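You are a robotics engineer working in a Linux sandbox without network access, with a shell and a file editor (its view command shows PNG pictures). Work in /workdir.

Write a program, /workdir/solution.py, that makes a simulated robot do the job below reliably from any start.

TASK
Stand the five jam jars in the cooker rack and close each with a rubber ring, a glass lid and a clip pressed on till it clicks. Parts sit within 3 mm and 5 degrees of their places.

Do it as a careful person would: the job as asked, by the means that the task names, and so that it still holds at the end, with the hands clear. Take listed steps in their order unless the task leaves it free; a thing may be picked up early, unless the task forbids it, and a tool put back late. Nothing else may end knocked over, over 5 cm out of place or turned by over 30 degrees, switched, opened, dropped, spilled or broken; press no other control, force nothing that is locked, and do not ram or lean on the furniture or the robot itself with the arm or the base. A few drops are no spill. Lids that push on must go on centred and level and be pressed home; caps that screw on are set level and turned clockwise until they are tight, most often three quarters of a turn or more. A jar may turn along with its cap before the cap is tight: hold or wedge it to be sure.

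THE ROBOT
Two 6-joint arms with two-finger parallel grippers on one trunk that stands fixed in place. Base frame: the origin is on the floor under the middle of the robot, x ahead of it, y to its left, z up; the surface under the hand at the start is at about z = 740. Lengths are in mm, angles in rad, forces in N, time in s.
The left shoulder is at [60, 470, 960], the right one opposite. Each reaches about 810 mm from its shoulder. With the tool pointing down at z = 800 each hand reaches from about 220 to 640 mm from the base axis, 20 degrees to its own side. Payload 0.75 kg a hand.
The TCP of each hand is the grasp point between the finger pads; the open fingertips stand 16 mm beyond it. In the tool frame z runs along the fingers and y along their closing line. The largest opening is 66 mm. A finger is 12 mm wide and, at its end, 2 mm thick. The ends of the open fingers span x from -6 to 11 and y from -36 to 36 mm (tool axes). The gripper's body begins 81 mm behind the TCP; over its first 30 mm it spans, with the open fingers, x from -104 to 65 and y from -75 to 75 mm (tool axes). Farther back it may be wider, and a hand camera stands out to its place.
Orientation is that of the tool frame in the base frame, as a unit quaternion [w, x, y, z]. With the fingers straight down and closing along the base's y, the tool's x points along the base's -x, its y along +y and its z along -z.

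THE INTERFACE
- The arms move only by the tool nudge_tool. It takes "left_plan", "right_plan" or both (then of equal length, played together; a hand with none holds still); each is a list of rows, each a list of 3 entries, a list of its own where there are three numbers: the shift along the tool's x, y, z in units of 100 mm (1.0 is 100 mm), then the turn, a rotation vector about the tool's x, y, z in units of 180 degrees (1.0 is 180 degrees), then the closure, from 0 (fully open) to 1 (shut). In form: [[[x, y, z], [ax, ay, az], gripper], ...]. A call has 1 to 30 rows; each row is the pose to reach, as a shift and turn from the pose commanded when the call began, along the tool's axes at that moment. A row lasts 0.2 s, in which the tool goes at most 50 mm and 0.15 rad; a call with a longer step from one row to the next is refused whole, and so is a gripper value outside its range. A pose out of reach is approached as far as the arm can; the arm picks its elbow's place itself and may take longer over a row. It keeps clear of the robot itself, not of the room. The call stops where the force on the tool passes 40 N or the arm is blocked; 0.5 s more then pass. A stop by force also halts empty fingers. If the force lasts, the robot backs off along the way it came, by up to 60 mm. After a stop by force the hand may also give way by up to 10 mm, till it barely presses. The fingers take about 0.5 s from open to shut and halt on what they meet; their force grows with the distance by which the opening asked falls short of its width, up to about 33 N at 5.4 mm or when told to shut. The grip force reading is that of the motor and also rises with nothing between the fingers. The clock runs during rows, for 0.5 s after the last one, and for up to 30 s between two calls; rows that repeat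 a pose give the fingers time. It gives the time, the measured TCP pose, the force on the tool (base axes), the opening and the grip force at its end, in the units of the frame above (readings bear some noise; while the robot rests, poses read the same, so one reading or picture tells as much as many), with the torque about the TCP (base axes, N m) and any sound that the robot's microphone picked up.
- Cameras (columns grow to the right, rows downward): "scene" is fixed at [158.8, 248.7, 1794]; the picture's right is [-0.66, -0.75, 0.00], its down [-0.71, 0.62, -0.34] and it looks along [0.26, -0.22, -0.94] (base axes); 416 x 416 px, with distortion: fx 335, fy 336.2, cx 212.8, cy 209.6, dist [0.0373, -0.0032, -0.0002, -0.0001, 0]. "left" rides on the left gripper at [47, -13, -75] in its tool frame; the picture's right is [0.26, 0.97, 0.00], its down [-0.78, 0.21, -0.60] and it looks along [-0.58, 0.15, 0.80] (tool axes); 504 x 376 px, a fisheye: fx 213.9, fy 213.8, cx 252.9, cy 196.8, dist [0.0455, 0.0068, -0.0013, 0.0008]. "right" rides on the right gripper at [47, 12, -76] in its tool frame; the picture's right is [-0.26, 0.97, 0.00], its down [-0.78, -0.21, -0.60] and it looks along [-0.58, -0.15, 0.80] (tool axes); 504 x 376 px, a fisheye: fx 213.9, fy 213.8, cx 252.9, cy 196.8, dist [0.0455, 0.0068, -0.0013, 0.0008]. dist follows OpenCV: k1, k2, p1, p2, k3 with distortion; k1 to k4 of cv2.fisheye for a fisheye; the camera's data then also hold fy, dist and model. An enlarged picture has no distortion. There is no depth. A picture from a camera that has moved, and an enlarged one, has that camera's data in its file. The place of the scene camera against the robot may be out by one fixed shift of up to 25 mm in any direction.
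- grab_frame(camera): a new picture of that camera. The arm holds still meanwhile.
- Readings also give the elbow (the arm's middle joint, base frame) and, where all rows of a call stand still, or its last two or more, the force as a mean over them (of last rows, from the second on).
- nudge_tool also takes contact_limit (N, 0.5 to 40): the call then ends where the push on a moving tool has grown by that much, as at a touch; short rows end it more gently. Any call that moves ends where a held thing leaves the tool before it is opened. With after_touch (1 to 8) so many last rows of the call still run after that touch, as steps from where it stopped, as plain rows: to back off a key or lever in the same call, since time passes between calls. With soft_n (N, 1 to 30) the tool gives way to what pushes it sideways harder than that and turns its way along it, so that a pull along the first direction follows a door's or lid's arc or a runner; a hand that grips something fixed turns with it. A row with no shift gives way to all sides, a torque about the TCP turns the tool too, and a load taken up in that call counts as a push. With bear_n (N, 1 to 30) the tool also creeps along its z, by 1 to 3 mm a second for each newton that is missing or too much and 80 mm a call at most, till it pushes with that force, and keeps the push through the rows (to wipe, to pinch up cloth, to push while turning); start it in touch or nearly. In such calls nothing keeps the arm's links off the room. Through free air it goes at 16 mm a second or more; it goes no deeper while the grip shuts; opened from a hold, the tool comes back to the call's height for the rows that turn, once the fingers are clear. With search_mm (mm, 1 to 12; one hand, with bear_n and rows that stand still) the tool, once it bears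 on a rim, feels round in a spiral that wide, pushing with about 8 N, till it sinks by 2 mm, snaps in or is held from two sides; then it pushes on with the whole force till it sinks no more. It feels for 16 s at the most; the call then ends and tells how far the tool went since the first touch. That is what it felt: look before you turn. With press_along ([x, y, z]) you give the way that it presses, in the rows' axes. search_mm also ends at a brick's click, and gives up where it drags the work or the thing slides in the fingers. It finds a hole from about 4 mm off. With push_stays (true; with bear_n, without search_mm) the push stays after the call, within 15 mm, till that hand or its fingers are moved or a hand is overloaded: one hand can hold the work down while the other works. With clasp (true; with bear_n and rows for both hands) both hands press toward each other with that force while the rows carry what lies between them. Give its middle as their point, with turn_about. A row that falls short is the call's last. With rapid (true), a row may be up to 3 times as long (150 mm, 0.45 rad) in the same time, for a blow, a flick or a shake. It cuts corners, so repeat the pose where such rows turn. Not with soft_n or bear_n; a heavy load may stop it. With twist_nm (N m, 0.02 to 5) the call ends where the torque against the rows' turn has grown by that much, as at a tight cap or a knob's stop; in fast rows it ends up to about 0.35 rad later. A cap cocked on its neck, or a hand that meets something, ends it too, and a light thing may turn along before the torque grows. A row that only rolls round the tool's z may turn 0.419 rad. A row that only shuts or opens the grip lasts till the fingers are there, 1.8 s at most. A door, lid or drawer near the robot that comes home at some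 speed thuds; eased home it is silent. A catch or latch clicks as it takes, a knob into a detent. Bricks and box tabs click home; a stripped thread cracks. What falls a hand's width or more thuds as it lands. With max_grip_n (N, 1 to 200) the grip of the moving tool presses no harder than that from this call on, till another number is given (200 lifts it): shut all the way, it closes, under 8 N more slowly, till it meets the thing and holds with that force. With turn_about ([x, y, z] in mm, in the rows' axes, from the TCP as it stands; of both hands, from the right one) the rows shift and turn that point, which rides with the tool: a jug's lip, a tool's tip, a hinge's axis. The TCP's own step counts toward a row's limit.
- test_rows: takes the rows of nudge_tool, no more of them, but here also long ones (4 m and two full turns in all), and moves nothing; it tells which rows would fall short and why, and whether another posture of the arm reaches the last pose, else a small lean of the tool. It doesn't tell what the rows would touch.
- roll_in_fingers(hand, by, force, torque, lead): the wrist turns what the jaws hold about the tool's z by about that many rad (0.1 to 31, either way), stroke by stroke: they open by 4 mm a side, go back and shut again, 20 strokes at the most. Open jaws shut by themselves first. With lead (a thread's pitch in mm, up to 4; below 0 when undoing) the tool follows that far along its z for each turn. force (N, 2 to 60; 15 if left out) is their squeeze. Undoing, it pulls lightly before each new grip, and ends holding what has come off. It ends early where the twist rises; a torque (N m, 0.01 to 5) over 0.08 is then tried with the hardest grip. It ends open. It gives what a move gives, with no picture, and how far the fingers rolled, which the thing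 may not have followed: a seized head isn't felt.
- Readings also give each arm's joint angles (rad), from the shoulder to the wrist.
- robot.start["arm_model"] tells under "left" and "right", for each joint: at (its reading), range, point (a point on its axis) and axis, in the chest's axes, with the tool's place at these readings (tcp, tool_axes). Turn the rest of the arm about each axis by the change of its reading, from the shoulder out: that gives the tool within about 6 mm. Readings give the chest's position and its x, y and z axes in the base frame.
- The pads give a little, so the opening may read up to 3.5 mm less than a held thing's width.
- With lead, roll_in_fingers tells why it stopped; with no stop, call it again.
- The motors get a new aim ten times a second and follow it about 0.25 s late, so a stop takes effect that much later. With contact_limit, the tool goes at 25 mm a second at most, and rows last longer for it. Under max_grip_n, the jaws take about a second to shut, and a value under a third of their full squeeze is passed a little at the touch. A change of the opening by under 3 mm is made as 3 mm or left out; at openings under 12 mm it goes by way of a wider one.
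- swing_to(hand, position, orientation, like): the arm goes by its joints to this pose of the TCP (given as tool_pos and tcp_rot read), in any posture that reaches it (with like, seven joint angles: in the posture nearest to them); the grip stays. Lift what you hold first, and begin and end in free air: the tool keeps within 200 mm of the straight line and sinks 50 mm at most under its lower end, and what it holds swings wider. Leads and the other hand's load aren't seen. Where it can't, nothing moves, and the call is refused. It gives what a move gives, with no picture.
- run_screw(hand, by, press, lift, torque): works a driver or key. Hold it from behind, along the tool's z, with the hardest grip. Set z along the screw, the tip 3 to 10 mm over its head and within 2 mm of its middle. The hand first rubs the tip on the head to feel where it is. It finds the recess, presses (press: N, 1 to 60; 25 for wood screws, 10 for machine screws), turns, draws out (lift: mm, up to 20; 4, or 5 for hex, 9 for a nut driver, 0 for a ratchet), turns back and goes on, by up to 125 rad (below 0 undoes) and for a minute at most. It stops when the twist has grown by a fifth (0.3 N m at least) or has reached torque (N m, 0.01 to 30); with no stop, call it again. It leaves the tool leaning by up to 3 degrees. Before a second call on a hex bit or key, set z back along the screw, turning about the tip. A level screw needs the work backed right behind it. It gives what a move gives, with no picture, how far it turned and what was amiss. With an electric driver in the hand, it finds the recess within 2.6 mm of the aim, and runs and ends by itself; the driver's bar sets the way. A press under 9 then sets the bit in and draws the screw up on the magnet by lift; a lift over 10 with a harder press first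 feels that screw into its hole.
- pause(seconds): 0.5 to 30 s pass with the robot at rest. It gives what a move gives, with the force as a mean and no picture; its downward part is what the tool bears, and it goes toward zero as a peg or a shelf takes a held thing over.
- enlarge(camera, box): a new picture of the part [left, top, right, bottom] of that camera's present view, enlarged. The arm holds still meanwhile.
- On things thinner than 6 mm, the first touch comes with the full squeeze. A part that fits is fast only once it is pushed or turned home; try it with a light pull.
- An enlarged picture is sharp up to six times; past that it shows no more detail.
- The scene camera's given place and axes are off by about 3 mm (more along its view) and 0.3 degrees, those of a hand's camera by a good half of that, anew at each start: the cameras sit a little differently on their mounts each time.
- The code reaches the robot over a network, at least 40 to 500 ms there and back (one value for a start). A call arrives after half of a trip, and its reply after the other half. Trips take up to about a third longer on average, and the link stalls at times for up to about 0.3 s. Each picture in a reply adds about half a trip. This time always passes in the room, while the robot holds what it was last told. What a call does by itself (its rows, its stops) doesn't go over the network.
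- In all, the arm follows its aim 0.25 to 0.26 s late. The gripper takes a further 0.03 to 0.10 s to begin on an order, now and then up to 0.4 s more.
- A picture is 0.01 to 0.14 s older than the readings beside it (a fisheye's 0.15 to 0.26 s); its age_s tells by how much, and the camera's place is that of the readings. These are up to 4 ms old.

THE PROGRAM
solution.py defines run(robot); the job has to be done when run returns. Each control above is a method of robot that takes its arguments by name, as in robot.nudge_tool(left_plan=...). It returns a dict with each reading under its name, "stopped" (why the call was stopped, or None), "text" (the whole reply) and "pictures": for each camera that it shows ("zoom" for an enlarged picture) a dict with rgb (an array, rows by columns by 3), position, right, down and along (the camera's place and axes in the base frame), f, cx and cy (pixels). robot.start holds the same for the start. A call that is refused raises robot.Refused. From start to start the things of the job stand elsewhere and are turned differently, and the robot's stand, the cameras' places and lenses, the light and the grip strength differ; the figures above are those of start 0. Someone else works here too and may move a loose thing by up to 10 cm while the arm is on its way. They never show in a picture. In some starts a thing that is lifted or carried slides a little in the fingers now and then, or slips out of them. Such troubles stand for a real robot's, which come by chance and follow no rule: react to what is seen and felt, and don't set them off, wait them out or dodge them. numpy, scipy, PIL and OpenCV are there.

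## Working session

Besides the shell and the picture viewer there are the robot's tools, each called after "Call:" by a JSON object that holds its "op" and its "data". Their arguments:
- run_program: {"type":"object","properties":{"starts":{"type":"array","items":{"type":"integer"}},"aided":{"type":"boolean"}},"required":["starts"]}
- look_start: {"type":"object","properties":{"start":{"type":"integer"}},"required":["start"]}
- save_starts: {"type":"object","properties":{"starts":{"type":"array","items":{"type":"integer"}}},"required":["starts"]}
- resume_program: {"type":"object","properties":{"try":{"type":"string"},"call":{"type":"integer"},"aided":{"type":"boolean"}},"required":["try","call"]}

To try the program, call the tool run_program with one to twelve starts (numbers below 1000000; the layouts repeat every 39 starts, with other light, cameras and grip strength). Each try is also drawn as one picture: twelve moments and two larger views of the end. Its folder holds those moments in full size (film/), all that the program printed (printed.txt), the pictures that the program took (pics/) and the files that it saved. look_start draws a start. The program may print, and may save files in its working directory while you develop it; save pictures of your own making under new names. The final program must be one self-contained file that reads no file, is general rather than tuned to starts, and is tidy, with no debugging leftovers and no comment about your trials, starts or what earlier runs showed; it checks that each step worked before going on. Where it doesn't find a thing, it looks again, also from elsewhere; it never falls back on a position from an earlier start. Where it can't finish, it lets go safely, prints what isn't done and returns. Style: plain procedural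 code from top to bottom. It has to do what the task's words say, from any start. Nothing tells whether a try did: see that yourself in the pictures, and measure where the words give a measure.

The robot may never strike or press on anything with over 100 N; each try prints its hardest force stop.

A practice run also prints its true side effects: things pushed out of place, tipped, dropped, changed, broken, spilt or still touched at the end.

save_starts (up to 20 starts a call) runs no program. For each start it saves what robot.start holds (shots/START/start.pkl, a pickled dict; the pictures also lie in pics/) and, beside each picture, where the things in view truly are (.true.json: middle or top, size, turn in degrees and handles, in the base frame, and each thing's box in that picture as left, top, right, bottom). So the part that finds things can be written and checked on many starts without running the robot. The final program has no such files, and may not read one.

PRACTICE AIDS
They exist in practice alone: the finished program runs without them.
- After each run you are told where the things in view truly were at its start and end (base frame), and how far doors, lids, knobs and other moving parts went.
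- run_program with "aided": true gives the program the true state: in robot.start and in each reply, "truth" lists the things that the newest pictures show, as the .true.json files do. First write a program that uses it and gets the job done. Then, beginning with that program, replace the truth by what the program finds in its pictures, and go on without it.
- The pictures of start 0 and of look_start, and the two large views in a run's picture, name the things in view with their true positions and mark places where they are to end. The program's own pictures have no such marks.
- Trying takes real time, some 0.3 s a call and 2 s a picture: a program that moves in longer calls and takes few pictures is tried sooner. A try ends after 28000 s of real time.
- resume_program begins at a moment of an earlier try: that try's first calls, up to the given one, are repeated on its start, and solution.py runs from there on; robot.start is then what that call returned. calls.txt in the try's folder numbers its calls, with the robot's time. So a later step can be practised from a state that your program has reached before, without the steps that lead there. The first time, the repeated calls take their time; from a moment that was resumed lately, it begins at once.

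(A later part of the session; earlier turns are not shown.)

```bash
cd /workdir; cat src/a_core.py
```

```text
"""Stand five jam jars in the cooker rack and close each with a ring, a lid and a clip."""
import cv2
import numpy as np
from scipy.optimize import least_squares
from scipy.spatial.transform import Rotation

# ---------------------------------------------------------------- geometry (mm, rad)

TABLE = 740.0
UP = np.array([0.0, 0.0, 1.0])
LEVEL = 0 * UP, np.eye(3)
SIDE = {"left": -1.0, "right": 1.0}
UPPER_ARM = np.array([60.0, 0.0, 300.0])
FOREARM = 300.0
HAND = 199.75
JOINT_LOW = np.array([-2.9, -1.7, 0.45, -2.0, -1.7, -2.95])
JOINT_HIGH = np.array([2.9, 1.22, 2.95, 2.0, 2.12, 2.95])
TRUNK_EDGE = np.array([168.0, 831.0])
HAND_BALLS = np.array([[0, -33, -3, 27], [0, 33, -3, 27], [0, -21, -76, 62], [0, 21, -76, 62], [-45, 0, -105, 66.0]])
USUAL_LAG = np.array([[0, -22, -9, 0, 0, 0], [5.5, 13, 5, 3, 2, 4]]).T * 1e-3


def turn(vector):
    return cv2.Rodrigues(np.asarray(vector, float))[0]


def turn_vector(matrix):
    return Rotation.from_matrix(matrix).as_rotvec()


def rot_y(angle):
    c, s = np.cos(angle), np.sin(angle)
    return np.array([[c, 0 * c, -s], [0 * c, 1 + 0 * c, 0 * c], [s, 0 * c, c]]).T


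def rot_z(angle):
    c, s = np.cos(angle), np.sin(angle)
    return np.array([[c, s, 0 * c], [-s, c, 0 * c], [0 * c, 0 * c, 1 + 0 * c]]).T


def undone(axes):
    return np.swapaxes(axes, -1, -2)


def wrap(angle):
    return (angle + np.pi) % (2 * np.pi) - np.pi


def heading(vector):
    return np.arctan2(vector[..., 1], vector[..., 0])


def flat(angle):
    return np.array([np.cos(angle), np.sin(angle), 0.0])


def at_height(point, z):
    return np.array([point[0], point[1], z], float)


def apart(a, b):
    return np.hypot(a[..., 0] - b[..., 0], a[..., 1] - b[..., 1])


def aim(azimuth, lean):
    """Tool axes with the fingers down, leaning by lean toward azimuth and closing level."""
    return rot_z(azimuth) @ rot_y(np.pi - lean)


def placed(pose, points):
    return pose[0] + np.asarray(points, float) @ pose[1].T


def composed(a, b):
    """Pose b, given in the frame of pose a. A pose is a place and a matrix of axes, or arrays of them."""
    return a[0] + (a[1] @ b[0][..., None])[..., 0], a[1] @ b[1]


def inverted(pose):
    return -pose[1].T @ pose[0], pose[1].T


def raised(pose, height):
    return pose[0] + height * UP, pose[1]


def moved(pose, change):
    """A pose after a shift and a turn along its own axes."""
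    return composed(pose, (change[:3], turn(change[3:])))


def blend(a, b, part):
    return a[0] + (b[0] - a[0]) * part, turn(turn_vector(b[1] @ a[1].T) * part) @ a[1]


def circle(centre, radius, count=24):
    angles = (np.arange(count) + 0.5) * 2 * np.pi / count
    return np.asarray(centre, float) + radius * np.stack([np.cos(angles), np.sin(angles), 0 * angles], 1)


# ---------------------------------------------------------------- arm model

def shoulder(hand):
    return np.array([60.0, -470.0 * SIDE[hand], 960.0])


def chain(hand, q, faults=None):
    """Frames before each joint and at the tool; faults holds a small shift and turn for each."""
    s = SIDE[hand]
    turns = [rot_z(s * q[0]), rot_y(q[1]), rot_y(q[2]), rot_z(s * q[3]), rot_y(q[4]), rot_z(s * q[5]), np.eye(3)]
    links = [0 * UP, UPPER_ARM, FOREARM * UP, 0 * UP, 0 * UP, HAND * UP, 0 * UP]
    place, axes, frames = shoulder(hand), np.eye(3), []
    for k in range(7):
        if faults is not None:
            place, axes = place + axes @ faults[k, :3], axes @ turn(faults[k, 3:])
        frames.append((place, axes))
        axes = axes @ turns[k]
        place = place + axes @ links[k]
    return frames


def tool_at(hand, q, faults=None):
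    return chain(hand, q, faults)[-1]


def joints_for(hand, pose, like=None):
    """Joint angles for a pose as the motors read it, with the wrist turned as in like; out of reach, the arm is straight."""
    s, upper, bend = SIDE[hand], np.linalg.norm(UPPER_ARM), np.arctan2(UPPER_ARM[0], UPPER_ARM[2])
    wrist = pose[0] - HAND * pose[1][..., 2] - shoulder(hand)
    elbow = np.arccos(np.clip(((wrist ** 2).sum(-1) - upper ** 2 - FOREARM ** 2) / (2 * upper * FOREARM), -1, 1))
    lift = np.arctan2(apart(wrist, 0 * UP), wrist[..., 2]) - np.arctan2(FOREARM * np.sin(elbow), upper + FOREARM * np.cos(elbow))
    m = np.moveaxis(undone(rot_z(heading(wrist)) @ rot_y(lift + elbow)) @ pose[1], (-2, -1), (0, 1))
    roll = 0.0 if like is None else s * like[3]
    sign = np.where(m[0, 2] * np.cos(roll) + m[1, 2] * np.sin(roll) > (-0.3 * abs(m[1, 2]) if like is None else 0), 1.0, -1.0)
    return np.array([s * heading(wrist), lift - bend, elbow + bend, s * np.arctan2(sign * m[1, 2], sign * m[0, 2]),
                     sign * np.arccos(np.clip(m[2, 2], -1, 1)), s * np.arctan2(sign * m[2, 1], -sign * m[2, 0])])


def finger_points(gap):
    """Points along the edges of one finger and then the other, in the tool frame."""
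    return np.array([(x, s * y, 16 - back) for s in (-1, 1) for back in (0, 12, 28, 46, 66)
                     for x in (-1.35 - 0.36 * back, 9 + 0.1 * back) for y in (gap / 2, gap / 2 + 2 + min(0.55 * back, 30))])


ARM = {}
HEARD = []
FAULT_SPREAD = np.array([[40, 40, 8, .006, .006, .08],
                         [1.5, 1.5, 1.5, .005, .025, .005],
                         [1.5, 1.5, 1.5, .005, .025, .005],
                         [2, 2, 1.5, .008, .008, .06],
                         [2, 2, 1.5, .005, .06, .005],
                         [1.5, 1.5, 1.5, .005, .005, .06],
                         [2, 2, 2, .004, .004, .004]])


def true_pose(hand):
    arm = ARM[hand]
    return tool_at(hand, arm["q"], arm["faults"])


def joints_to_reach(hand, pose, like=None, rounds=5):
    """What the joints must read for the tool to be truly at this pose."""
    q = joints_for(hand, pose, like)
    for _ in range(rounds):
        plain, real = tool_at(hand, q), tool_at(hand, q, ARM[hand]["faults"])
        q = joints_for(hand, (pose[0] + plain[0] - real[0], pose[1] @ undone(real[1]) @ plain[1]), like)
    return q


def joint_margin(hand, q):
    """How far the joints are from their limits, the wrist from being straight, and the hand from the robot's trunk."""
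    place, axes = tool_at(hand, q)
    balls = place[..., None, :] + HAND_BALLS[:, :3] @ undone(axes)
    from_trunk = (np.linalg.norm(np.maximum(balls[..., ::2] - TRUNK_EDGE, 0), axis=-1) - HAND_BALLS[:, 3]).min(-1)
    return np.min([np.minimum(q.T - JOINT_LOW, JOINT_HIGH - q.T).min(-1), abs(q[4]) - 0.22, (from_trunk - 8) / 150], 0)


def fit_faults(hand):
    """Fit the arm's faults to all poses at which its camera was truly located."""
    arm = ARM[hand]
    faults = arm["faults"].copy()
    for _ in range(5):
        rows, misses = [np.diag(1 / FAULT_SPREAD.ravel())], [-(faults / FAULT_SPREAD).ravel()]
        for q, seen in arm["located"]:
            frames = chain(hand, q, faults)
            place, axes = frames[-1]
            slope = np.hstack([np.block([[a, np.cross(a.T, place - p).T], [0 * a, a]]) for p, a in frames])
            weight = np.array([2.5, 2.5, 2.5, 500, 500, 500])
            miss = np.r_[seen[0] - place, turn_vector(seen[1] @ axes.T)] * weight
            trust = 1.0 if arm["rough"] else min(1.0, (4.0 / (np.linalg.norm(miss) + 1e-9)) ** 0.5)
            rows.append(trust * slope * weight[:, None])
            misses.append(trust * miss)
        faults += np.linalg.lstsq(np.vstack(rows), np.hstack(misses), rcond=None)[0].reshape(7, 6)
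        arm["rough"] = False
    arm["faults"] = faults


# ---------------------------------------------------------------- motion

def take_readings(reply):
    for hand in SIDE:
        w, x, y, z = reply[hand + "_tcp_rot"]
        read = np.array(reply[hand + "_tool_pos"], float), Rotation.from_quat([x, y, z, w]).as_matrix()
        ARM[hand].update(read=read, q=joints_for(hand, read, np.delete(reply[hand + "_joint angles"], 2)), gap=reply[hand + "_finger_gap"],
                         force=np.array(reply.get(hand + "_mean force", reply[hand + "_force"])))
    HEARD.extend(line for line in reply.get("text", "").splitlines() if line.startswith("heard"))
    return reply


def set_up_arms(robot):
    for hand in SIDE:
        ARM[hand] = dict(faults=np.zeros((7, 6)), located=[], views=[], rough=True, closure=0.0, parked=False, load=np.zeros((0, 3)),
                         balance=np.ones(3), lag=USUAL_LAG.copy(), doubt=np.array([np.eye(2) * 0.003 ** 2] * 6))
    take_readings(robot.start)
    for hand, arm in ARM.items():
        view = as_view(robot.start["pictures"][hand])
        place, axes = arm["sent"] = arm["read"]
        arm["lens"] = view
        arm["mount"] = axes.T @ (view["place"] - place), axes.T @ view["axes"]


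def lag_scale(hand, q):
    """The shoulder sags and rubs the more, the farther out the wrist is."""
    return np.array([1, max(apart(chain(hand, q)[4][0], shoulder(hand)), 220) / 520, 1, 1, 1, 1])


def lag_for(hand, q, way):
    """How far each joint's command must lead it; way runs from -1 (back) over 0 (at rest) to 1."""
    sag, rub = ARM[hand]["lag"].T
    return (sag + way * rub) * lag_scale(hand, q)


def learn_lag(hand, aimed, way):
    """Filter each driven joint's sag and friction from how far short of its command it came to rest."""
    arm = ARM[hand]
    seen = (aimed - arm["q"]) / lag_scale(hand, arm["q"])
    for j in np.flatnonzero(abs(way) == 1):
        slope, doubt = np.array([1, way[j]]), arm["doubt"][j]
        gain = doubt @ slope / (slope @ doubt @ slope + 0.0012 ** 2)
        arm["lag"][j] += gain * np.clip(seen[j] - slope @ arm["lag"][j], -0.015, 0.015)
        doubt -= np.outer(gain, slope @ doubt)
    arm["lag"] = np.clip(arm["lag"], USUAL_LAG - [0.022, 0.006], USUAL_LAG + [0.022, 0.006])


def send(robot, hand, poses, closures=None):
    """Play commanded poses, cut into rows that the robot accepts."""
    arm = ARM[hand]
    closures = closures or [arm["closure"]] * len(poses)
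    steps, before = [], arm["sent"]
    for pose, closure in zip(poses, closures):
        count = 1 + int(max(np.linalg.norm(pose[0] - before[0]) / 48, np.linalg.norm(turn_vector(pose[1] @ before[1].T)) / 0.14))
        steps += [(blend(before, pose, (k + 1) / count), closure) for k in range(count)]
        before = pose
    for first in range(0, len(steps), 30):
        place, axes = arm["sent"]
        part = steps[first:first + 30]
        rows = [[(axes.T @ (p - place) / 100).tolist(), (turn_vector(axes.T @ a) / np.pi).tolist(), float(c)] for (p, a), c in part]
        reply = take_readings(robot.nudge_tool(**{hand + "_plan": rows}))
        arm["sent"], arm["closure"] = part[-1]
        if "commanded pose is now the measured" in reply["text"]:
            arm["sent"] = arm["read"]
        if reply["stopped"]:
            break
    return reply


def follow(robot, hand, goals, step=35.0, touching=False):
    """Go through true poses on straight lines, leading each joint by its sag and friction."""
    arm = ARM[hand]
    before, first, poses = arm["read"], arm["q"], []
    q = first
    for goal in goals:
        goal = tool_at(hand, joints_to_reach(hand, goal, q))
        count = 1 + int(max(np.linalg.norm(goal[0] - before[0]) / step, np.linalg.norm(turn_vector(goal[1] @ before[1].T)) / 0.11))
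        for k in range(count):
            q, q_before = joints_for(hand, blend(before, goal, (k + 1) / count), q), q
            way = np.clip((q - q_before) * count / 0.0015, -1, 1)
            aimed = q + lag_for(hand, q, way)
            poses.append(tool_at(hand, aimed))
        before = goal
    waist_at_rest = tool_at(hand, q + lag_for(hand, q, way * [0, 1, 1, 1, 1, 1]))
    reply = send(robot, hand, poses + [poses[-1], waist_at_rest])
    arm["doubt"] += np.diag([1, 0.05]) * (0.0004 + min(0.003, 0.015 * abs(q - first).max())) ** 2
    if not (reply["stopped"] or touching or "out of reach" in reply["text"]) and abs(arm["q"][4]) > 0.2 and arm["q"][2] > 0.42:
        learn_lag(hand, aimed, way)
    return not reply["stopped"] and np.linalg.norm(arm["read"][0] - goal[0]) < 40


def by_wrist(hand, goal, point):
    """The goal, tilted a little about a point of the tool so that the wrist need only rise or sink."""
    target, lever = goal[0] + goal[1] @ point, goal[1] @ (point + HAND * UP)
    place, axes = true_pose(hand)
    wanted = target - place + HAND * axes[:, 2]
    wanted[2] = -np.sqrt(max(lever @ lever - wanted[:2] @ wanted[:2], 1))
    tilt = np.cross(lever, wanted) / (lever @ lever)
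    axes = turn(tilt * min(1, 0.02 / (np.linalg.norm(tilt) + 1e-9))) @ goal[1]
    return target - axes @ point, axes


def lower(robot, hand, goal, entry, point):
    """Come straight down to a pose, with a point of the tool in line from entry mm above it; False if held up or out of line."""
    def miss():
        return placed(true_pose(hand), point) - placed(goal, point)

    free = follow(robot, hand, [raised(goal, entry + 20)], 8)
    for height in entry + np.array([10, 1, 0, -1, -2]):
        if not free or (height <= entry and (apart(miss(), 0 * UP) < 0.9 or miss()[2] < entry - 1.5)):
            break
        free = follow(robot, hand, [by_wrist(hand, raised(goal, min(height, miss()[2] - 0.7)), point)], 4)
    free = free and apart(miss(), 0 * UP) < 3.5
    for height in np.linspace(entry, 0, 2 + int(entry // 13))[1:]:
        free = free and follow(robot, hand, [by_wrist(hand, raised(goal, height), point)], 4, touching=True) and miss()[2] < height + 5
    return free


def set_gap(robot, hand, gap):
    """Ask the fingers for this opening and wait for them."""
    closure = float(np.clip(1 - gap / 66.0, 0, 1))
    return send(robot, hand, [ARM[hand]["sent"]] * 3, [closure] * 3)


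def swing(robot, hand, q):
    """Move the arm by its joints, through free air; a swing that the robot refuses is made in halves."""
    arm = ARM[hand]
    arm["doubt"] += np.diag([1, 0.05]) * 0.003 ** 2
    arm["parked"] = False
    goals = [q + lag_for(hand, q, np.sign(q - arm["q"]))]
    for _ in range(24):
        place, axes = tool_at(hand, goals[-1])
        x, y, z, w = Rotation.from_matrix(axes).as_quat().tolist()
        try:
            reply = take_readings(robot.swing_to(hand=hand, position=place.tolist(), orientation=[w, x, y, z], like=np.insert(goals[-1], 2, 0).tolist()))
        except robot.Refused:
            say("SWING REFUSED", goals[-1])  #dev
            goals.append((arm["q"] + goals[-1]) / 2)
            continue
        if reply["stopped"]:
            arm["sent"] = arm["read"]
            return False
        arm["sent"] = place, axes
        goals.pop()
        if not goals:
            return not send(robot, hand, [arm["sent"]])["stopped"]
    return False


# ---------------------------------------------------------------- cameras

def as_view(picture):
    return dict(picture, place=np.array(picture["position"], float),
                axes=turn(turn_vector(np.array([picture["right"], picture["down"], picture["along"]], float).T)))


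def project(view, points):
    d = (np.asarray(points, float) - view["place"]) @ view["axes"]
    k = view.get("dist")
    if view.get("model") == "fisheye":
        radius = np.hypot(d[..., 0], d[..., 1]) + 1e-9
        angle = np.arctan2(radius, d[..., 2])
        gain = angle * np.polyval([k[3], k[2], k[1], k[0], 1], angle ** 2) / radius
    else:
        gain = 1 / np.maximum(d[..., 2], 1e-3)
        if k is not None:
            gain = gain * np.polyval([k[1], k[0], 1], np.minimum((d[..., 0] ** 2 + d[..., 1] ** 2) * gain ** 2, 2))
    return np.stack([view["cx"] + view["f"] * gain * d[..., 0], view["cy"] + view.get("fy", view["f"]) * gain * d[..., 1]], -1)


def seen_from(view, hand, pose):
    """The same picture with its camera put where it is when the tool has this pose."""
    place, axes = ARM[hand]["mount"]
    return dict(view, place=pose[0] + pose[1] @ place, axes=pose[1] @ axes)


def tool_of(view, hand):
    place, axes = ARM[hand]["mount"]
    tool_axes = view["axes"] @ axes.T
    return view["place"] - tool_axes @ place, tool_axes


def look(robot, hand, points, margin=8):
    """An enlarged picture of these points from the hand's camera, at its true place."""
    pixels = project(seen_from(ARM[hand]["lens"], hand, true_pose(hand)), points)
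    low = np.clip(pixels.min(0) - margin, [45, 0], [420, 330])
    high = np.clip(pixels.max(0) + margin, low + 30, [460, 375])
    view = as_view(robot.enlarge(camera=hand, box=[int(v) for v in (*low, *high)])["pictures"]["zoom"])
    arm = ARM[hand]
    q = joints_for(hand, (arm["read"][0], view["axes"] @ arm["mount"][1].T), arm["q"])
    hidden = np.zeros(view["rgb"].shape[:2], np.float32)
    for finger in finger_points(arm["gap"]).reshape(2, -1, 3):
        cv2.fillConvexPoly(hidden, cv2.convexHull(project(seen_from(view, hand, LEVEL), finger).clip(-9999, 9999).astype(np.int32)), 1)
    balanced = np.uint8(np.minimum(view["rgb"] * arm["balance"], 255))
    return dict(seen_from(view, hand, tool_at(hand, q, arm["faults"])), rgb=balanced, hand=hand, q=q, fingers=hidden)


def sample(image, pixels):
    grid = pixels.reshape(-1, pixels.shape[-2], 2).astype(np.float32)
    values = cv2.remap(image, grid[..., 0], grid[..., 1], cv2.INTER_LINEAR, borderMode=cv2.BORDER_CONSTANT, borderValue=[np.nan] * 4)
    return values.reshape(pixels.shape[:-1] + image.shape[2:])


def plan_grid(centre, half, grain):
    steps = np.arange(-half, half + grain / 2, grain)
    x, y = np.meshgrid(steps, steps, indexing="ij")
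    return np.stack([x, y, 0 * x], -1) + centre


def brightness(view, blur=0.7):
    return cv2.GaussianBlur(view["rgb"].astype(np.float32).mean(2), (0, 0), blur)


def log_colours(view, blur=0.8):
    return np.log(cv2.GaussianBlur(view["rgb"].astype(np.float32), (0, 0), blur) + 20)


def vivid(view):
    """The picture with much stronger colours, in which glass stands out from the white plate."""
    smooth = cv2.GaussianBlur(np.float32(view["rgb"]), (0, 0), 1.0)
    return dict(view, rgb=np.uint8(np.clip(view["rgb"] + 4 * (smooth - smooth.mean(2, keepdims=True)), 0, 255)), plain=view["rgb"])


def is_table(colours):
    return colours[..., 0] - colours[..., 1] < -0.17


def is_jam(colours):
    return (colours[..., 0] - colours[..., 1] > 0.3) & (colours[..., 1] - colours[..., 2] < 0.15)


def is_rubber(colours):
    """Orange, and more so the darker it is, since wood looks orange in the shade."""
    red, green, blue = np.moveaxis(colours, -1, 0)
    return (red - green > np.minimum(0.22 + 0.75 * (5.62 - red), 0.55)) & (green - blue > 0.18)


def shifted(view, change):
    return dict(view, place=view["place"] + change[:3], axes=turn(change[3:]) @ view["axes"])


def outline_pixels(view, points, along, outward):
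    """Pixels of outline points, and the unit normals there that point outward."""
    pixels = project(view, points)
    step = project(view, points + 0.1 * along) - pixels
    normals = np.stack([step[:, 1], -step[:, 0]], 1)
    normals /= np.linalg.norm(normals, axis=1)[:, None] + 1e-12
    side = ((project(view, points + 0.1 * outward) - pixels) * normals).sum(1)
    return pixels, normals * np.where(side > 0, 1, -1)[:, None]


def find_edges(image, pixels, normals, reach, least, ridge=False):
    """Along each normal, where the image falls most steeply, or where it has a thin bright line."""
    offsets = np.arange(-reach - 2, reach + 2.01, 0.5)
    values = sample(image, pixels[:, None] + normals[:, None] * offsets[None, :, None])
    if ridge:
        strength = values[:, 4:-4] - np.maximum(values[:, :-8], values[:, 8:])
    else:
        strength = values[:, 2:-6] - values[:, 6:-2]
    strength, offsets = np.nan_to_num(strength), offsets[4:-4]
    best = np.argmax(strength * (1 - 0.4 * (offsets / reach) ** 2), 1)
    inner = np.clip(best, 1, len(offsets) - 2)
    a, b, c = (strength[np.arange(len(pixels)), inner + k] for k in (-1, 0, 1))
    offset = offsets[inner] + 0.5 * np.clip(0.5 * (a - c) / np.minimum(a - 2 * b + c, -1e-6), -1, 1)
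    return pixels + normals * offset[:, None], (best == inner) & (b > least)


def round_outline(centre, radius, count, sign=1):
    outward = circle(0 * UP, 1, count)
    return centre + radius * outward, np.cross(UP, outward), sign * outward


def joined(outlines):
    return [np.vstack(part) for part in zip(*outlines)]
```

```bash
cd /workdir; cat src/b_rack.py; cat src/dev.py
```

```text
# ---------------------------------------------------------------- the rack as a landmark

PLATE = TABLE + 8.0
PLATE_RADIUS = 112.85
SOCKET_TOP = PLATE + 16.0
SOCKETS = np.array([76 * flat(np.pi / 2 + k * 2 * np.pi / 5) for k in range(5)])
HOLES = np.vstack([SOCKETS * 16 / 76, SOCKETS * 34 / 76, -SOCKETS * 34 / 76])
HANDLES = np.array([119 * flat(np.radians(angle)) for angle in (-6.5, -173.5)])
RACK = {}


def on_rack(points):
    return RACK["centre"] + np.asarray(points, float) @ rot_z(RACK["yaw"]).T


def is_sunk(point):
    """Whether a point lies low in the rack, between the jars."""
    return apart(point, RACK["centre"]) < PLATE_RADIUS + 10 and point[2] < PLATE + 50


def match_holes(view, near, within, yaws):
    """Match the rack's holes near a point; gives their model points, where they seem to be, and the rack's yaw."""
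    grid = plan_grid(near, within, 0.7)
    plan = cv2.GaussianBlur(np.nan_to_num(sample(view["rgb"].astype(np.float32).min(2), project(view, grid))), (0, 0), 1.5)
    around = np.min([np.roll(plan, np.round(8 * flat(a)[:2]).astype(int), (0, 1)) for a in np.arange(8) * np.pi / 4], 0)
    depth = np.clip(around - plan, 0, None)
    peaks = np.argwhere((depth == cv2.dilate(depth, np.ones((11, 11)))) & (depth > 12))
    peaks = peaks[np.argsort(-depth[tuple(peaks.T)])[:25]]
    if len(peaks) < 7:
        return None
    spots = grid[tuple(peaks.T)]
    best = 0.0, None, None
    for yaw in yaws:
        for size in (0.9, 0.95, 1, 1.05, 1.1):
            pattern = size * HOLES @ rot_z(yaw).T
            tries = pattern[None, None] + (spots[:, None] - pattern[None, :5])[:, :, None]
            gaps = np.linalg.norm(tries.reshape(-1, 15, 1, 3) - spots, axis=3)
            scores = np.exp(-gaps.min(2) ** 2 / 18).sum(1)
            if scores.max() > best[0]:
                best = scores.max(), gaps[scores.argmax()], yaw
    found = best[1].min(1) < 6
    if found.sum() < 9:
        return None
    return HOLES[found], spots[best[1].argmin(1)[found]], best[2]


def locate_on_rack(view, spread, reaches):
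    """Shift the view's camera till the plate's edge and holes fit; also gives how many points of each fit."""
    image = brightness(view)
    points, along, outward = joined([round_outline(RACK["centre"], PLATE_RADIUS, 120)]
                                    + [round_outline(hole, 2.8, 8, -1) for hole in on_rack(HOLES)])
    change, scale = np.zeros(6), np.r_[[spread] * 3, [spread / 200] * 3]
    for reach in reaches:
        pixels, normals = outline_pixels(shifted(view, change), points, along, outward)
        edges, good = find_edges(image, pixels, normals, reach, 12)
        edges[120:], good[120:] = find_edges(image, pixels[120:], normals[120:], min(reach, 4), 12)

        def misses(change):
            return ((project(shifted(view, change), points) - edges) * normals).sum(1)

        change = least_squares(lambda c: np.r_[misses(c)[good], 0.3 * c / scale], change, loss="cauchy",
                               f_scale=max(0.3, reach / 8), x_scale=scale).x
    fits = good & (abs(misses(change)) < 0.7)
    return shifted(view, change), fits[:120].sum(), fits[120:].sum()


def locate_afresh(view):
    """The true place of a camera that sees the empty rack and may be centimetres off."""
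    match = match_holes(view, RACK["centre"], 110, RACK["yaw"] + np.radians([-12, -8, -4, 0, 4, 8, 12]))
    if match is None:
        return None
    change = least_squares(lambda c: np.r_[(project(shifted(view, c), on_rack(match[0])) - project(view, match[1])).ravel(), c[:3] / 8, c[3:] / 0.06],
                           np.zeros(6), loss="soft_l1", x_scale=[1, 1, 1, .01, .01, .01]).x
    view, on_edge, on_holes = locate_on_rack(shifted(view, change), 30, (14, 7, 3, 2))
    return view if on_edge > 55 and on_holes > 70 else None


def pose_looking_at(hand, point, azimuth, lean, distance, high=0.42, roll=0.0):
    """A tool pose whose camera has the point this far away, high above the picture's middle."""
    axes = aim(azimuth, lean) @ rot_z(roll)
    place, camera_axes = ARM[hand]["mount"]
    ray = axes @ camera_axes @ [0, -np.sin(high), np.cos(high)]
    return point - distance * ray - axes @ place, axes


def vantage(hand, point, distance, swivel=0.0, lean=0.15, high=0.42, roll=0.0):
    """The most upright pose in easy reach from which the hand's camera sees the point, or None."""
    azimuth = heading(point - shoulder(hand)) + swivel
    for lean in np.r_[np.arange(lean, 1.0, 0.09), np.arange(lean, -0.3, -0.09)]:
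        pose = pose_looking_at(hand, point, azimuth, lean, distance, high, roll)
        if joint_margin(hand, joints_to_reach(hand, pose)) > 0.05:
            return pose
    return None


def find_rack(robot):
    """Look over the table's middle till the rack's pattern of holes shows."""
    for hand, x, y in (("left", 480, 0), ("right", 480, 0), ("left", 480, 180), ("right", 480, -180), ("left", 360, 0), ("right", 600, 0)):
        spot = np.array([x, y, PLATE])
        swing(robot, hand, joints_to_reach(hand, vantage(hand, spot, 340, lean=0.3)))
        match = match_holes(look(robot, hand, circle(spot, 190)), spot, 200, np.radians(np.arange(-126, -54, 4)))
        if match is not None:
            RACK.update(centre=(match[1] - match[0] @ rot_z(match[2]).T).mean(0), yaw=match[2])
            return hand
        park(robot, hand)
    return None


def measure_fingers(robot, hand):
    """See where the open fingertips truly are against the camera, and put the TCP there."""
    arm = ARM[hand]
    outlines = [line_outline(np.array([[9, s * 32.85, 16], [-1.35, s * 32.85, 16], [-10.9, s * 35.6, -10]]), 0.8) for s in (-1, 1)]
    view = look(robot, hand, placed(true_pose(hand), joined(outlines)[0]), 20)
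    view = dict(seen_from(view, hand, LEVEL), fingers=0 * view["fingers"])
    (shift, _), found = fit_outline(view, joined(outlines), (-arm["faults"][6, :3], np.eye(3)), [3, 3, 4, 0, 0, 0])
    if found > 0.6:
        arm["mount"] = arm["mount"][0] - shift, arm["mount"][1]
        arm["located"] = [(q, (placed(seen, shift), seen[1])) for q, seen in arm["located"]]
        arm["faults"][6, :3] += shift
    return found > 0.6


def white_balance(views):
    """The gains for red, green and blue that make the rack's plate grey."""
    points = np.vstack([circle(RACK["centre"], radius, 60) for radius in (45, 60, 75, 90, 108)])
    colours = np.vstack([sample(np.float32(view["rgb"]), project(view, points)[None])[0] for view in views])
    colours = colours[(colours.max(1) < 245) & (colours.min(1) > 60)]
    cast = np.median(colours / colours.mean(1, keepdims=True), 0)
    return cast.max() / cast


def calibrate(robot, hand):
    """Look at the rack from many postures, and learn how the arm differs from its readings."""
    arm = ARM[hand]
    for swivel, lean, distance, roll in ((0, 10, 300, 0), (0, 35, 270, 0), (35, 30, 300, 0), (60, 25, 290, 0), (20, 15, 260, 60),
                                         (0, 40, 350, 0), (-35, 30, 300, 0), (-60, 25, 290, 0), (-20, 15, 260, -60), (0, 25, 240, 0)):
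        pose = vantage(hand, RACK["centre"], distance, np.radians(swivel), np.radians(lean), roll=np.radians(roll))
        if pose is None or pose[0][2] < TABLE + 125:
            continue
        swing(robot, hand, joints_to_reach(hand, pose))
        view = locate_afresh(look(robot, hand, circle(RACK["centre"], 115), 25 if arm["rough"] else 8))
        if view is not None:
            arm["located"].append((view["q"], tool_of(view, hand)))
            arm["views"].append(view)
            fit_faults(hand)
    return len(arm["located"]) >= 4


def find_handles(views):
    """Turn the rack's frame by fifths till its handles' posts stand out from what is on both sides of them."""
    fifths = np.arange(5) * 2 * np.pi / 5
    posts = np.array([(114 + 0.3 * z) * flat(heading(handle) + side) + z * UP for handle in HANDLES for side in (-0.1, 0.1) for z in range(8, 28, 3)])
    posts, score = on_rack(posts @ undone(rot_z(fifths))), 0
    for view in views:
        side = 4.5 * np.cross(posts - view["place"], UP) / apart(posts, view["place"])[..., None]
        left, post, right = (sample(log_colours(view), project(view, posts + k * side)) for k in (-1, 0, 1))
        standing_out = np.linalg.norm(post - left, axis=2) + np.linalg.norm(post - right, axis=2) - 2 * np.linalg.norm(left - right, axis=2)
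        score += np.clip(np.nan_to_num(standing_out), 0, 0.4).mean(1)
    RACK["yaw"] += fifths[score.argmax()]


# ---- development only
import pickle, sys, time, traceback
np.set_printoptions(precision=1, suppress=True, linewidth=220)
LOG=[]; OUT=open('out.txt','w'); NCALL=[0]; CAP=[1200]
def say(*a):
    print(f'[{NCALL[0]}]',*[round(float(x),2) if isinstance(x,(float,np.floating)) else x for x in a],file=OUT); OUT.flush()
class Spy:
    def __init__(s,r): s.r=r; s.start=r.start; s.Refused=r.Refused; s.truth=r.start.get('truth')
    def __getattr__(s,n):
        f=getattr(s.r,n)
        def g(**kw):
            if NCALL[0]>CAP[0]: raise RuntimeError('cap')
            rep=f(**kw); NCALL[0]+=1
            if 'left_tool_pos' in rep and n!='enlarge': LOG.append(dict(n=n,call=NCALL[0],hands=[h for h in SIDE if h+'_plan' in kw or kw.get('hand')==h],rep={k:v for k,v in rep.items() if k not in ('pictures','truth','text')}))
            if 'truth' in rep: s.truth=rep['truth']
            if rep.get('stopped'): say('STOP',rep['stopped'][:200])
            for l in rep['text'].split('\n'):
                if any(w in l for w in ('sound','click','thud','heard','short','reach','slid')) and l!='heard: snap': say('TEXT',l[:200])
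            return rep
        return g
_send=send
def send(robot,hand,poses,closures=None,**o):
    n=len(LOG); r=_send(robot,hand,poses,closures,**o); LOG[-1]['cmd']=[joints_for(hand,p,ARM[hand]['q']) for p in poses]; LOG[-1]['hand']=hand; LOG[-1]['q']=ARM[hand]['q']; LOG[-1]['tag']=TAG[0]; return r
def keep(name='state'):
    A={h:dict(a,views=[]) for h,a in ARM.items()}
    pickle.dump((A,RACK,PARTS,STACKS,MAP,NCALL[0]),open(f'{name}_{NCALL[0]}.pkl','wb')); say('kept',name)
def restore(robot,path):
    a,r,p,st,m,n=pickle.load(open(path,'rb')); ARM.update(a); [x.setdefault('balance',np.ones(3)) for x in ARM.values()]; RACK.update(r); NCALL[0]=n; PARTS[:]=p; STACKS[:]=st; MAP.update(m); [s.update(reopened=s.get("reopened") if isinstance(s.get("reopened"),list) else []) for s in STACKS]; MAP["stands"]=m.get("stands") or [q["pose"][0] for q in p if q["pose"][0][2]>750 and q["pose"][0][2]<770]; [(q.setdefault('misfits',0),q.setdefault('seated',False)) for q in PARTS]
VIEWS=[]
_look=look
def look(robot,hand,points,margin=8):
    v=_look(robot,hand,points,margin); v['call']=NCALL[0]; v['tag']=TAG[0]; v['mount']=ARM[hand]['mount']; v['gap']=ARM[hand]['gap']; v['rack']=dict(RACK); v['tool']=tool_of(v,hand); VIEWS.append(v); return v
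TAG=['']
def truth(robot,name): return [t for t in robot.start['truth'] if t['name']==name]
job=run
def run(robot):
    robot=Spy(robot); t0=time.time()
    try: main(robot)
    except Exception: say(traceback.format_exc()); print('EXC')
    keep('end'); say('real',time.time()-t0,'cpu',time.process_time())
    say('DONE',[s['done'] for s in STACKS]); [v.update(fingers=v['fingers'].astype(np.uint8)) for v in VIEWS]; pickle.dump(VIEWS,open('views.pkl','wb')); pickle.dump(LOG,open('log.pkl','wb'))
def note(view,what,kind,pose,quality,expected):
    view.setdefault('fits',[]).append((kind,pose)); view.setdefault('notes',[]).append((what,kind,pose,quality,expected)); say(' ',what,kind,round(quality,2),pose[0]-expected[0],'deg',np.degrees(turn_vector(pose[1]@expected[1].T)))
def resume(robot,run):
    import glob
    f=sorted(glob.glob(f'/workdir/runs/{run}/state_*.pkl'),key=lambda f:int(f.split('_')[-1][:-4]))
    for p in f:
        a=pickle.load(open(p,'rb'))[0]
        if all(np.linalg.norm(a[h]['read'][0]-robot.start[h+'_tool_pos'])<4 for h in SIDE): restore(robot,p); return say('resumed',p)
    raise RuntimeError('no state')
```

```bash
cd /workdir; cat src/c_parts.py
```

```text
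# ---------------------------------------------------------------- the parts and how they look

HEIGHT = {"jar": 66.0, "ring": 2.0, "lid": 11.0, "clip": 14.0}
FLANGE = 60.0
CIRCLES = {"socket": [(27.0, 16), (28.2, 16)],
           "jar": [(22.2, 49), (28, 60), (17.4, 66), (19, 66), (20.4, 60), (28, 54.5)],
           "ring": [(28, 2), (21.2, 2)],
           "lid": [(27.9, 10), (21.4, 5), (26.8, 11), (27.9, 0)]}
JAR_CONES = [((19.8, 5.6), (22.2, 49)), ((21.7, 0), (25, 54.5)), ((28, 54.5), (28, 60)), ((19, 60), (19, 66))]
TAB_LINE = np.array([[27.1, 7, 2], [34.5, 5.5, 2], [36, 4, 2], [36, -4, 2], [34.5, -5.5, 2], [27.1, -7, 2]])
# A clip lying on its edge: x runs from the shoulders toward the arch, y from leg to leg.
CLIP_HALF = np.array([[-26.3, 31.6], [-21.75, 27.8], [-18.3, 29.4], [0, 29.4], [0, 21.8], [12.5, 9.0]])
CLIP_LINE = np.vstack([CLIP_HALF, CLIP_HALF[::-1] * [1, -1]])
MIDDLE = {"jar": 33 * UP, "ring": UP, "lid": 5 * UP, "clip": np.array([-7.0, 0, 7])}


def clip_standing_on(a, b):
    axes = rot_y(-np.pi / 2) @ rot_z(np.pi / 2 - heading(b - a))
    return at_height(-axes @ MIDDLE["clip"], 0.2 - axes[2, :2] @ a), axes


# How a dropped part may come to rest over a point of the table: a jar on its side, a clip on any two outer corners.
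UPSETS = {"jar": [(np.array([-33, 0, 21.6]), rot_y(1.457))],
          "clip": [clip_standing_on(*CLIP_LINE[[a, b]]) for a, b in ((11, 0), (0, 3), (3, 5), (5, 6))]}


def line_outline(corners, spacing):
    points, along = [], []
    for a, b in zip(corners[:-1], corners[1:]):
        length = np.linalg.norm(b - a)
        count = max(1, int(length / spacing))
        points += [a + (b - a) * (k + 1) / (count + 1) for k in range(count)]
        along += [(b - a) / length] * count
    return np.array(points), np.array(along)


def outline_of(kind, count=72):
    """Points on a part's edges, in its own frame, and the edges' directions there."""
    if kind == "clip":
        return line_outline(np.c_[CLIP_LINE, [HEIGHT["clip"]] * len(CLIP_LINE)], 1.2)
    return joined([round_outline(height * UP, radius, count)[:2] for radius, height in CIRCLES[kind]])


def solid_outline(kind, eye):
    """As outline_of, but with a ring's tab, and with all the edges of a clip's strip that face an eye at this place."""
    points, along = outline_of(kind, 240 if kind == "ring" else 72)
    if kind == "ring":
        return joined([(points[points[:, 0] < 27], along[points[:, 0] < 27]), line_outline(TAB_LINE, 0.6)])
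    if kind != "clip":
        return points, along
    across, middle = np.cross(along, UP), points - 7 * UP
    edges = [line_outline(np.array([[x, y, 0], [x, y, 14]]), 2.0) for x, y in CLIP_LINE]
    for side, level in ((-1, -1), (-1, 1), (1, -1), (1, 1)):
        shown = (side * ((eye - middle) * across).sum(1) > 0) | (level * (eye[2] - 7) > 0)
        edges.append(((middle + 0.4 * side * across + 7 * level * UP)[shown], along[shown]))
    return joined(edges)


def cone_outline(low, high, eye):
    """The edges that an eye beside it sees of a cone about the z axis between two circles, each a radius and a height."""
    edges = []
    for (radius, height), whole in ((low, eye[2] < low[1]), (high, eye[2] > high[1])):
        points, along, outward = round_outline(height * UP, radius, 48)
        shown = whole | (((eye - points) * outward).sum(1) > 0)
        edges.append((points[shown], along[shown]))
    for side in (-1, 1):
        outward = flat(heading(eye) + side * np.arccos(min(1, low[0] / apart(eye, 0 * UP))))
        edges.append(line_outline(np.array([radius * outward + height * UP for radius, height in (low, high)]), 1.5))
    return joined(edges)


def is_upset(kind, pose):
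    return kind in UPSETS and abs(pose[1][2, 2]) < 0.5


def fit_outline(view, outline, pose, spread, thin=False):
    """The pose, within about spread of the given one, at which the outline lies best on the picture's edges.

    With thin, the outline is a thin bright line. Also gives the share of the outline that was found.
    """
    image, spread = log_colours(view), np.asarray(spread, float)
    image[view["fingers"] > 0] = np.nan
    in_sight = sample(view["fingers"], project(view, placed(pose, outline[0]))[None])[0] != 1
    points, along = (part[in_sight] for part in outline)
    if len(points) < 15:
        return pose, 0.0
    trials = np.random.default_rng(1).uniform(-1, 1, (2500, 6))
    trials[0] = 0
    total, rows = np.zeros(6), np.arange(len(points))[:, None]
    for scale in (1, 0.6, 0.35, 0.2, 0.1, 0.05, 0.025):
        pixels, normals = outline_pixels(view, placed(pose, points), along @ pose[1].T, 0 * along)
        slope = np.stack([((project(view, placed(moved(pose, 0.01 * move), points)) - pixels) * normals).sum(1) * 100
                          for move in np.diag(spread * scale)], 1)
        shifts = slope @ trials.T
        reach = int(min(abs(shifts).max(), 150)) + 8
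        values = sample(image, pixels[:, None] + normals[:, None] * np.arange(-reach, reach + 0.1, 0.5)[None, :, None])
        if thin:
            side = int(round(1.6 * view["f"] / np.linalg.norm(pose[0] - view["place"]) + 2))
            grey = values.mean(2)
            strength = np.clip(grey - np.maximum(np.roll(grey, side, 1), np.roll(grey, -side, 1)), 0, None)
        else:
            strength = np.linalg.norm(np.roll(values, 2, 1) - np.roll(values, -2, 1), axis=2) / 1.7
        strength = np.nan_to_num(strength / (strength + 0.08)).astype(np.float32)
        smooth = cv2.GaussianBlur(strength, (0, 0), sigmaX=max(0.7, shifts.std() / 4), sigmaY=1e-3)
        scores = smooth[rows, np.clip(np.round(2 * (shifts + reach)).astype(int), 0, 4 * reach)].mean(0)
        scores -= 0.004 * ((total + trials * scale) ** 2 * (spread > 0)).sum(1)
        best = trials[np.argsort(-scores)[:5]].mean(0) * scale
        pose, total = moved(pose, best * spread), total + best
    return pose, float((strength[:, 2 * reach - 1:2 * reach + 2].max(1) > 0.4).mean())


def fit_part(view, kind, pose, spread, within=LEVEL):
    """As fit_outline, for a part; the spread holds for the frame in which the part has the pose within."""
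    eye = (view["place"] - pose[0]) @ pose[1]
    lying = kind == "jar" and is_upset(kind, pose)
    points, along = joined([cone_outline(*cone, eye) for cone in JAR_CONES]) if lying else solid_outline(kind, eye)
    frame, quality = fit_outline(view, (placed(within, points), along @ within[1].T), composed(pose, inverted(within)), spread)
    return composed(frame, within), quality


def edge_directions(plan):
    """For each cell, how clearly an edge runs there and which way, as a vector at twice its normal's angle."""
    gx, gy = (np.nan_to_num(cv2.Sobel(plan, cv2.CV_32F, k, 1 - k) / 8).reshape(plan.shape[:2] + (-1,)) for k in (0, 1))
    xx, yy, xy = (cv2.GaussianBlur(g.mean(2), (0, 0), 0.8) for g in (gx * gx, gy * gy, gx * gy))
    return np.stack([xx - yy, 2 * xy]) / (xx + yy + 0.035 ** 2)


def outline_match(directions, points, along, grain):
    """How well the edges agree with the outline, for each place of its origin."""
    middle = int(44 / grain)
    kernels = np.zeros((2, 2 * middle + 1, 2 * middle + 1), np.float32)
    cells = tuple(np.round(points[:, :2].T / grain).astype(int) + middle)
    np.add.at(kernels[0], cells, along[:, 1] ** 2 - along[:, 0] ** 2)
    np.add.at(kernels[1], cells, -2 * along[:, 0] * along[:, 1])
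    return sum(cv2.filter2D(d, -1, k, borderType=cv2.BORDER_CONSTANT) for d, k in zip(directions, kernels)) / len(points)


def colours_at(view, points):
    """The colours at those of the points that are in sight; black if most are hidden."""
    image = log_colours({"rgb": view.get("plain", view["rgb"])})
    colours = sample(np.where(view["fingers"][..., None] > 0, np.nan, image), project(view, points)[None])[0]
    in_sight = np.isfinite(colours[:, 0])
    return colours[in_sight] if in_sight.mean() > 0.4 else np.zeros((1, 3))


def rubber_share(view, pose):
    return is_rubber(colours_at(view, placed(pose, circle(2 * UP, 24.6)))).mean()


def has_colour(view, kind, pose):
    """Whether jam is red, rubber orange and a lid pale green where this part would be; glare turns them white."""
    if kind == "jar":
        colours = colours_at(view, placed(pose, np.vstack([circle(49 * UP, r) for r in (10, 15, 20)])))
        return is_jam(colours).mean() > 0.15 and np.mean(is_jam(colours) | (colours.mean(1) > 4.9)) > 0.8
    if kind == "ring":
        return rubber_share(view, pose) > 0.6
    if kind == "lid":
        colours = colours_at(view, placed(pose, np.vstack([circle(10 * UP, r) for r in (8, 16, 23)])))
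        red, green, blue = np.median(colours, 0)
        if pose[0][2] > PLATE + 30:
            return red - green < 0.1
        around = colours_at(view, placed(pose, circle(5 * UP, 37)))
        glaring = np.percentile(colours, 10) > 5.4 and is_table(around).mean() > 0.7
        stands_out = green > np.percentile(around[:, 1], 30) + 0.25 or is_sunk(pose[0])
        return glaring or (-0.21 < red - green < -0.03 and green - blue < 0.15 and stands_out)
    return True


def tab_turned(view, pose):
    """A ring's pose, turned so that its x axis points along the tab, or None if no tab shows."""
    outward = circle(0 * UP, 1, 180)
    ring, *beyond = sample(log_colours(view), project(view, placed(pose, [2 * UP + r * outward for r in (25, 30.5, 32, 33.5)])))
    unlike = np.mean(beyond, 0) - ring
    alike = np.nan_to_num(np.clip(1 - np.linalg.norm(unlike - 0.5 * unlike.mean(1, keepdims=True), axis=1) / 0.25, 0, 1))
    left, tab, right = (np.mean([np.roll(alike, k + side) for k in range(-3, 4)], 0) for side in (-11, 0, 11))
    fit = tab - np.maximum(left, right)
    pose, quality = fit_outline(view, line_outline(TAB_LINE, 0.6), (pose[0], pose[1] @ rot_z(heading(outward[fit.argmax()]))), [0, 0, 0, 0, 0, 0.08])
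    return pose if quality > 0.5 and fit.max() > 0.2 else None


def spot(view, kind, near, within, most=4):
    """Parts of a kind that rest at about near's height within this distance: (quality, pose), the best first."""
    grain, found = 1.3, []
    grid = plan_grid(near, within + 36, grain)
    pixel_size = np.linalg.norm(near - view["place"]) / view["f"]
    points, along = outline_of(kind)
    if kind == "clip":
        grey = log_colours(view, 0.6).mean(2)
        ridges = cv2.morphologyEx(grey, cv2.MORPH_TOPHAT, np.ones((int(1.2 / pixel_size) * 2 + 3,) * 2))
        plan = sample(cv2.GaussianBlur(ridges, (0, 0), 0.7 / pixel_size), project(view, grid + HEIGHT[kind] * UP))
        directions, yaws = edge_directions(plan), np.radians(np.arange(0, 360, 6))
        scores = np.array([outline_match(directions, points @ rot_z(yaw).T, along @ rot_z(yaw).T, grain) for yaw in yaws])
    else:
        image, yaws = log_colours(view, max(0.8, 0.5 / pixel_size)), [0.0]
        scores = np.mean([outline_match(edge_directions(sample(image, project(view, grid + points[k, 2] * UP))),
                                        points[k:k + 72], along[k:k + 72], grain) for k in (0, 72)], 0)[None]
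    best = scores.max(0) * (np.linalg.norm(grid - near, axis=2) < within)
    peaks = np.argwhere((best == cv2.dilate(best, np.ones((13, 13)))) & (best > 0.22))
    for cell in map(tuple, peaks[np.argsort(-best[tuple(peaks.T)])][:3 * most]):
        pose = grid[cell], rot_z(yaws[scores[(slice(None),) + cell].argmax()])
        if len(found) < most and has_colour(view, kind, pose) and all(apart(pose[0], other[0]) > 30 for _, other in found):
            pose, quality = fit_outline(view, (points, along), pose, [2.5, 2.5, 0, 0, 0, 0.09 * (kind == "clip")], kind == "clip")
            if quality > 0.5:
                found.append((quality, pose))
    return sorted(found, key=lambda entry: -entry[0])


def orange_in(view):
    """Where a picture shows rubber that belongs to none of the known rings."""
    orange = np.float32(is_rubber(log_colours(view)))
    for pose in known("ring"):
        for line in [circle(UP, radius) for radius in (21, 25, 29)] + [TAB_LINE]:
            cv2.polylines(orange, [project(view, placed(pose, line)).clip(-9999, 9999).astype(np.int32)], True, 0,
                          int(6 * view["f"] / np.linalg.norm(pose[0] - view["place"])) + 1)
    return cv2.GaussianBlur(orange, (0, 0), 1.0)


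def ring_by_colour(views, near, within):
    """The rough pose of a ring that lies or leans any way about here, and how well it covers the rubber in the pictures."""
    masks, rng = [orange_in(view) for view in views], np.random.default_rng(2)

    def orange(points):
        return np.mean([np.nan_to_num(sample(mask, project(view, points))) for mask, view in zip(masks, views)], 0)

    def cover(tries, step):
        axes = undone(Rotation.from_rotvec(tries[:, 3:]).as_matrix())
        on, off = (orange(tries[:, None, :3] + np.vstack([circle(UP, 21.2 + s, 20), circle(UP, 28 - s, 21)]) @ axes) for s in (step, -step))
        return (on - off).mean(1) - 0.02 * np.maximum(apart(tries, near) - within, 0)

    points = near + rng.uniform(-1, 1, (600, 600, 3)) * [within + 25, within + 25, 50]
    points = points[(orange(points) > 0.6) & (points[..., 2] > TABLE - 5)]
    if len(points) < 10:
        return None, 0.0
    tilts = rot_z(rng.uniform(0, 2 * np.pi, 20000))[:, :, 0] * 1.5 * rng.uniform(0, 1, (20000, 1)) ** 1.5
    tries = np.c_[rng.choice(points, 20000) - Rotation.from_rotvec(tilts).apply(rng.choice(circle(UP, 24.6), 20000)), tilts]
    for step in (3.4, 3.4, 3.4, 2.7, 2, 1.5, 1.2, 1, 0.8):
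        best = tries[np.argsort(-cover(tries, step))[:60]]
        across = rng.normal(0, 0.5, (3000, 1)) * (rng.choice(best, 3000) - rng.choice(best, 3000))
        tries = np.vstack([best, np.repeat(best, 50, 0) + across + step * rng.normal(0, [0.3, 0.3, 0.5, 0.02, 0.02, 0], (3000, 6))])
    return (best[0, :3], turn(best[0, 3:])), cover(best[:1], 3)[0]


def locate_ring(views, near):
    """The pose of a ring within a finger's length of a pose, or None. A tilt looks much like its mirror image, so both are tried."""
    rough, cover = ring_by_colour(views, near[0], 25)
    if cover < 0.3:
        return None
    fits = []
    for view in views:
        ray = (view["place"] - rough[0]) / np.linalg.norm(view["place"] - rough[0])
        mirrored = 2 * (rough[1][:, 2] @ ray) * ray - rough[1][:, 2]
        for place, normal in ((rough[0], rough[1][:, 2]), (rough[0], mirrored), (rough[0], UP), (near[0], UP)):
            start = place, rot_z(heading(normal)) @ rot_y(np.arctan(apart(normal, 0 * UP) / normal[2]))
            pose = fit_outline(view, outline_of("ring"), start, [3, 3, 3] + [0.1 * (normal is not UP)] * 2 + [0])[0]
            quality = np.mean([fit_outline(other, outline_of("ring"), pose, [1, 1, 1, 0, 0, 0])[1] for other in views])
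            fits.append((quality + 0.05 * (normal is UP) + 0.1 * (pose[1][:, 2] @ near[1][:, 2] - 1), pose))
    quality, pose = max(fits, key=lambda fit: fit[0])
    note(views[0], "sight", "ring", pose, quality, (near[0], rot_z(heading(pose[1][:, 0])))); say("   cover", cover, "tilt", np.degrees(np.arccos(pose[1][2, 2])))  #dev
    if quality < 0.5 or is_known(views[0], "ring", pose):
        return None
    pose = pose[0], pose[1] @ rot_z(heading(near[1][:, 0] @ pose[1]))
    return next(filter(None, (tab_turned(view, pose) for view in views)), pose)


def blobs(view, kind, centre, within):
    """The middles of patches of jam or, for a clip that shows its broad side, of narrow patches on the table; the clearest first."""
    grid = plan_grid(at_height(centre, TABLE + 24), within + 40, 2.0)
    colours = sample(log_colours(view), project(view, grid))
    mask = np.float32(is_jam(colours)) if kind == "jar" else cv2.morphologyEx(np.float32(~is_table(colours)), cv2.MORPH_TOPHAT, np.ones((13, 13)))
    density = cv2.GaussianBlur(mask, (0, 0), 7)
    peaks = (density == cv2.dilate(density, np.ones((21, 21)))) & (density > 0.12) & (apart(grid, centre) < within)
    return grid[peaks][np.argsort(-density[peaks])]


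def fit_upset(view, kind, near):
    """The pose and quality of the best fit of a part that has fallen over about here, on the table or across the rack's sockets."""
    pose, quality = fit_part(view, kind, near, [4, 4, 4, 0.1, 0.1, 0])
    fits = [(pose, (quality + 0.05) * is_upset(kind, near))]
    for place in blobs(view, kind, placed(near, MIDDLE[kind]), 45)[:2]:
        ground = at_height(place, SOCKET_TOP - 3 if apart(place, RACK["centre"]) < PLATE_RADIUS else TABLE)
        rough = [(*fit_part(view, kind, composed((ground, rot_z(yaw)), upset), [14, 14, 0, 0, 0, 0.2], upset), upset)
                 for upset in UPSETS[kind] for yaw in np.radians(np.arange(0, 360, 20))]
        for pose, _, upset in sorted(rough, key=lambda fit: -fit[1])[:6]:
            tilted, quality = fit_part(view, kind, pose, [6, 6, 10, 0, 0.3, 0.1], upset)
            fits += [fit_part(view, kind, pose, [3, 3, 2, 0, 0.03, 0.05], upset), (tilted, quality - 0.05)]
    return max(fits, key=lambda fit: fit[1])


def fit_upright(view, kind, near):
    """The pose and quality of the best fit of a part about here; it counts as level unless a tilt fits clearly better."""
    starts = [(near[0], rot_z(heading(near[1][:, 0])))] + [pose for _, pose in spot(view, kind, near[0], 22, 1)]
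    pose, quality = max((fit_part(view, kind, start, [2.5, 2.5, 2, 0, 0, 0.05 * (kind == "clip")]) for start in starts), key=lambda fit: fit[1])
    for start in (pose, near) if near[1][2, 2] < 0.999 else (pose,):
        tilted, better = fit_part(view, kind, start, [4, 4, 4, 0.2, 0.2, 0])
        if better > quality + 0.1:
            pose, quality = tilted, better
    return pose, quality * has_colour(view, kind, pose)


def locate(view, kind, near):
    """The pose of a part that lies about here, or None."""
    if kind == "ring":
        return locate_ring([view], near)
    if kind == "lid" and is_sunk(near[0]):
        view = vivid(view)
    pose, quality = fit_upright(view, kind, near if near[1][2, 2] > 0.87 else (at_height(placed(near, MIDDLE[kind]), TABLE), np.eye(3)))
    if kind in UPSETS and quality < 0.72:
        upset, better = fit_upset(view, kind, near)
        note(view, "upset", kind, upset, better, near)  #dev
        if better > max(quality + 0.1, 0.66 if kind == "clip" else 0.6):
            return upset
    note(view, "sight", kind, pose, quality, (near[0], near[1] if kind == "clip" else np.eye(3)))  #dev
    if quality < (0.72 if kind == "clip" else 0.55) or is_known(view, kind, pose):
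        return None
    return pose if kind == "clip" else (pose[0], pose[1] @ rot_z(heading(near[1][:, 0] @ pose[1])))
```

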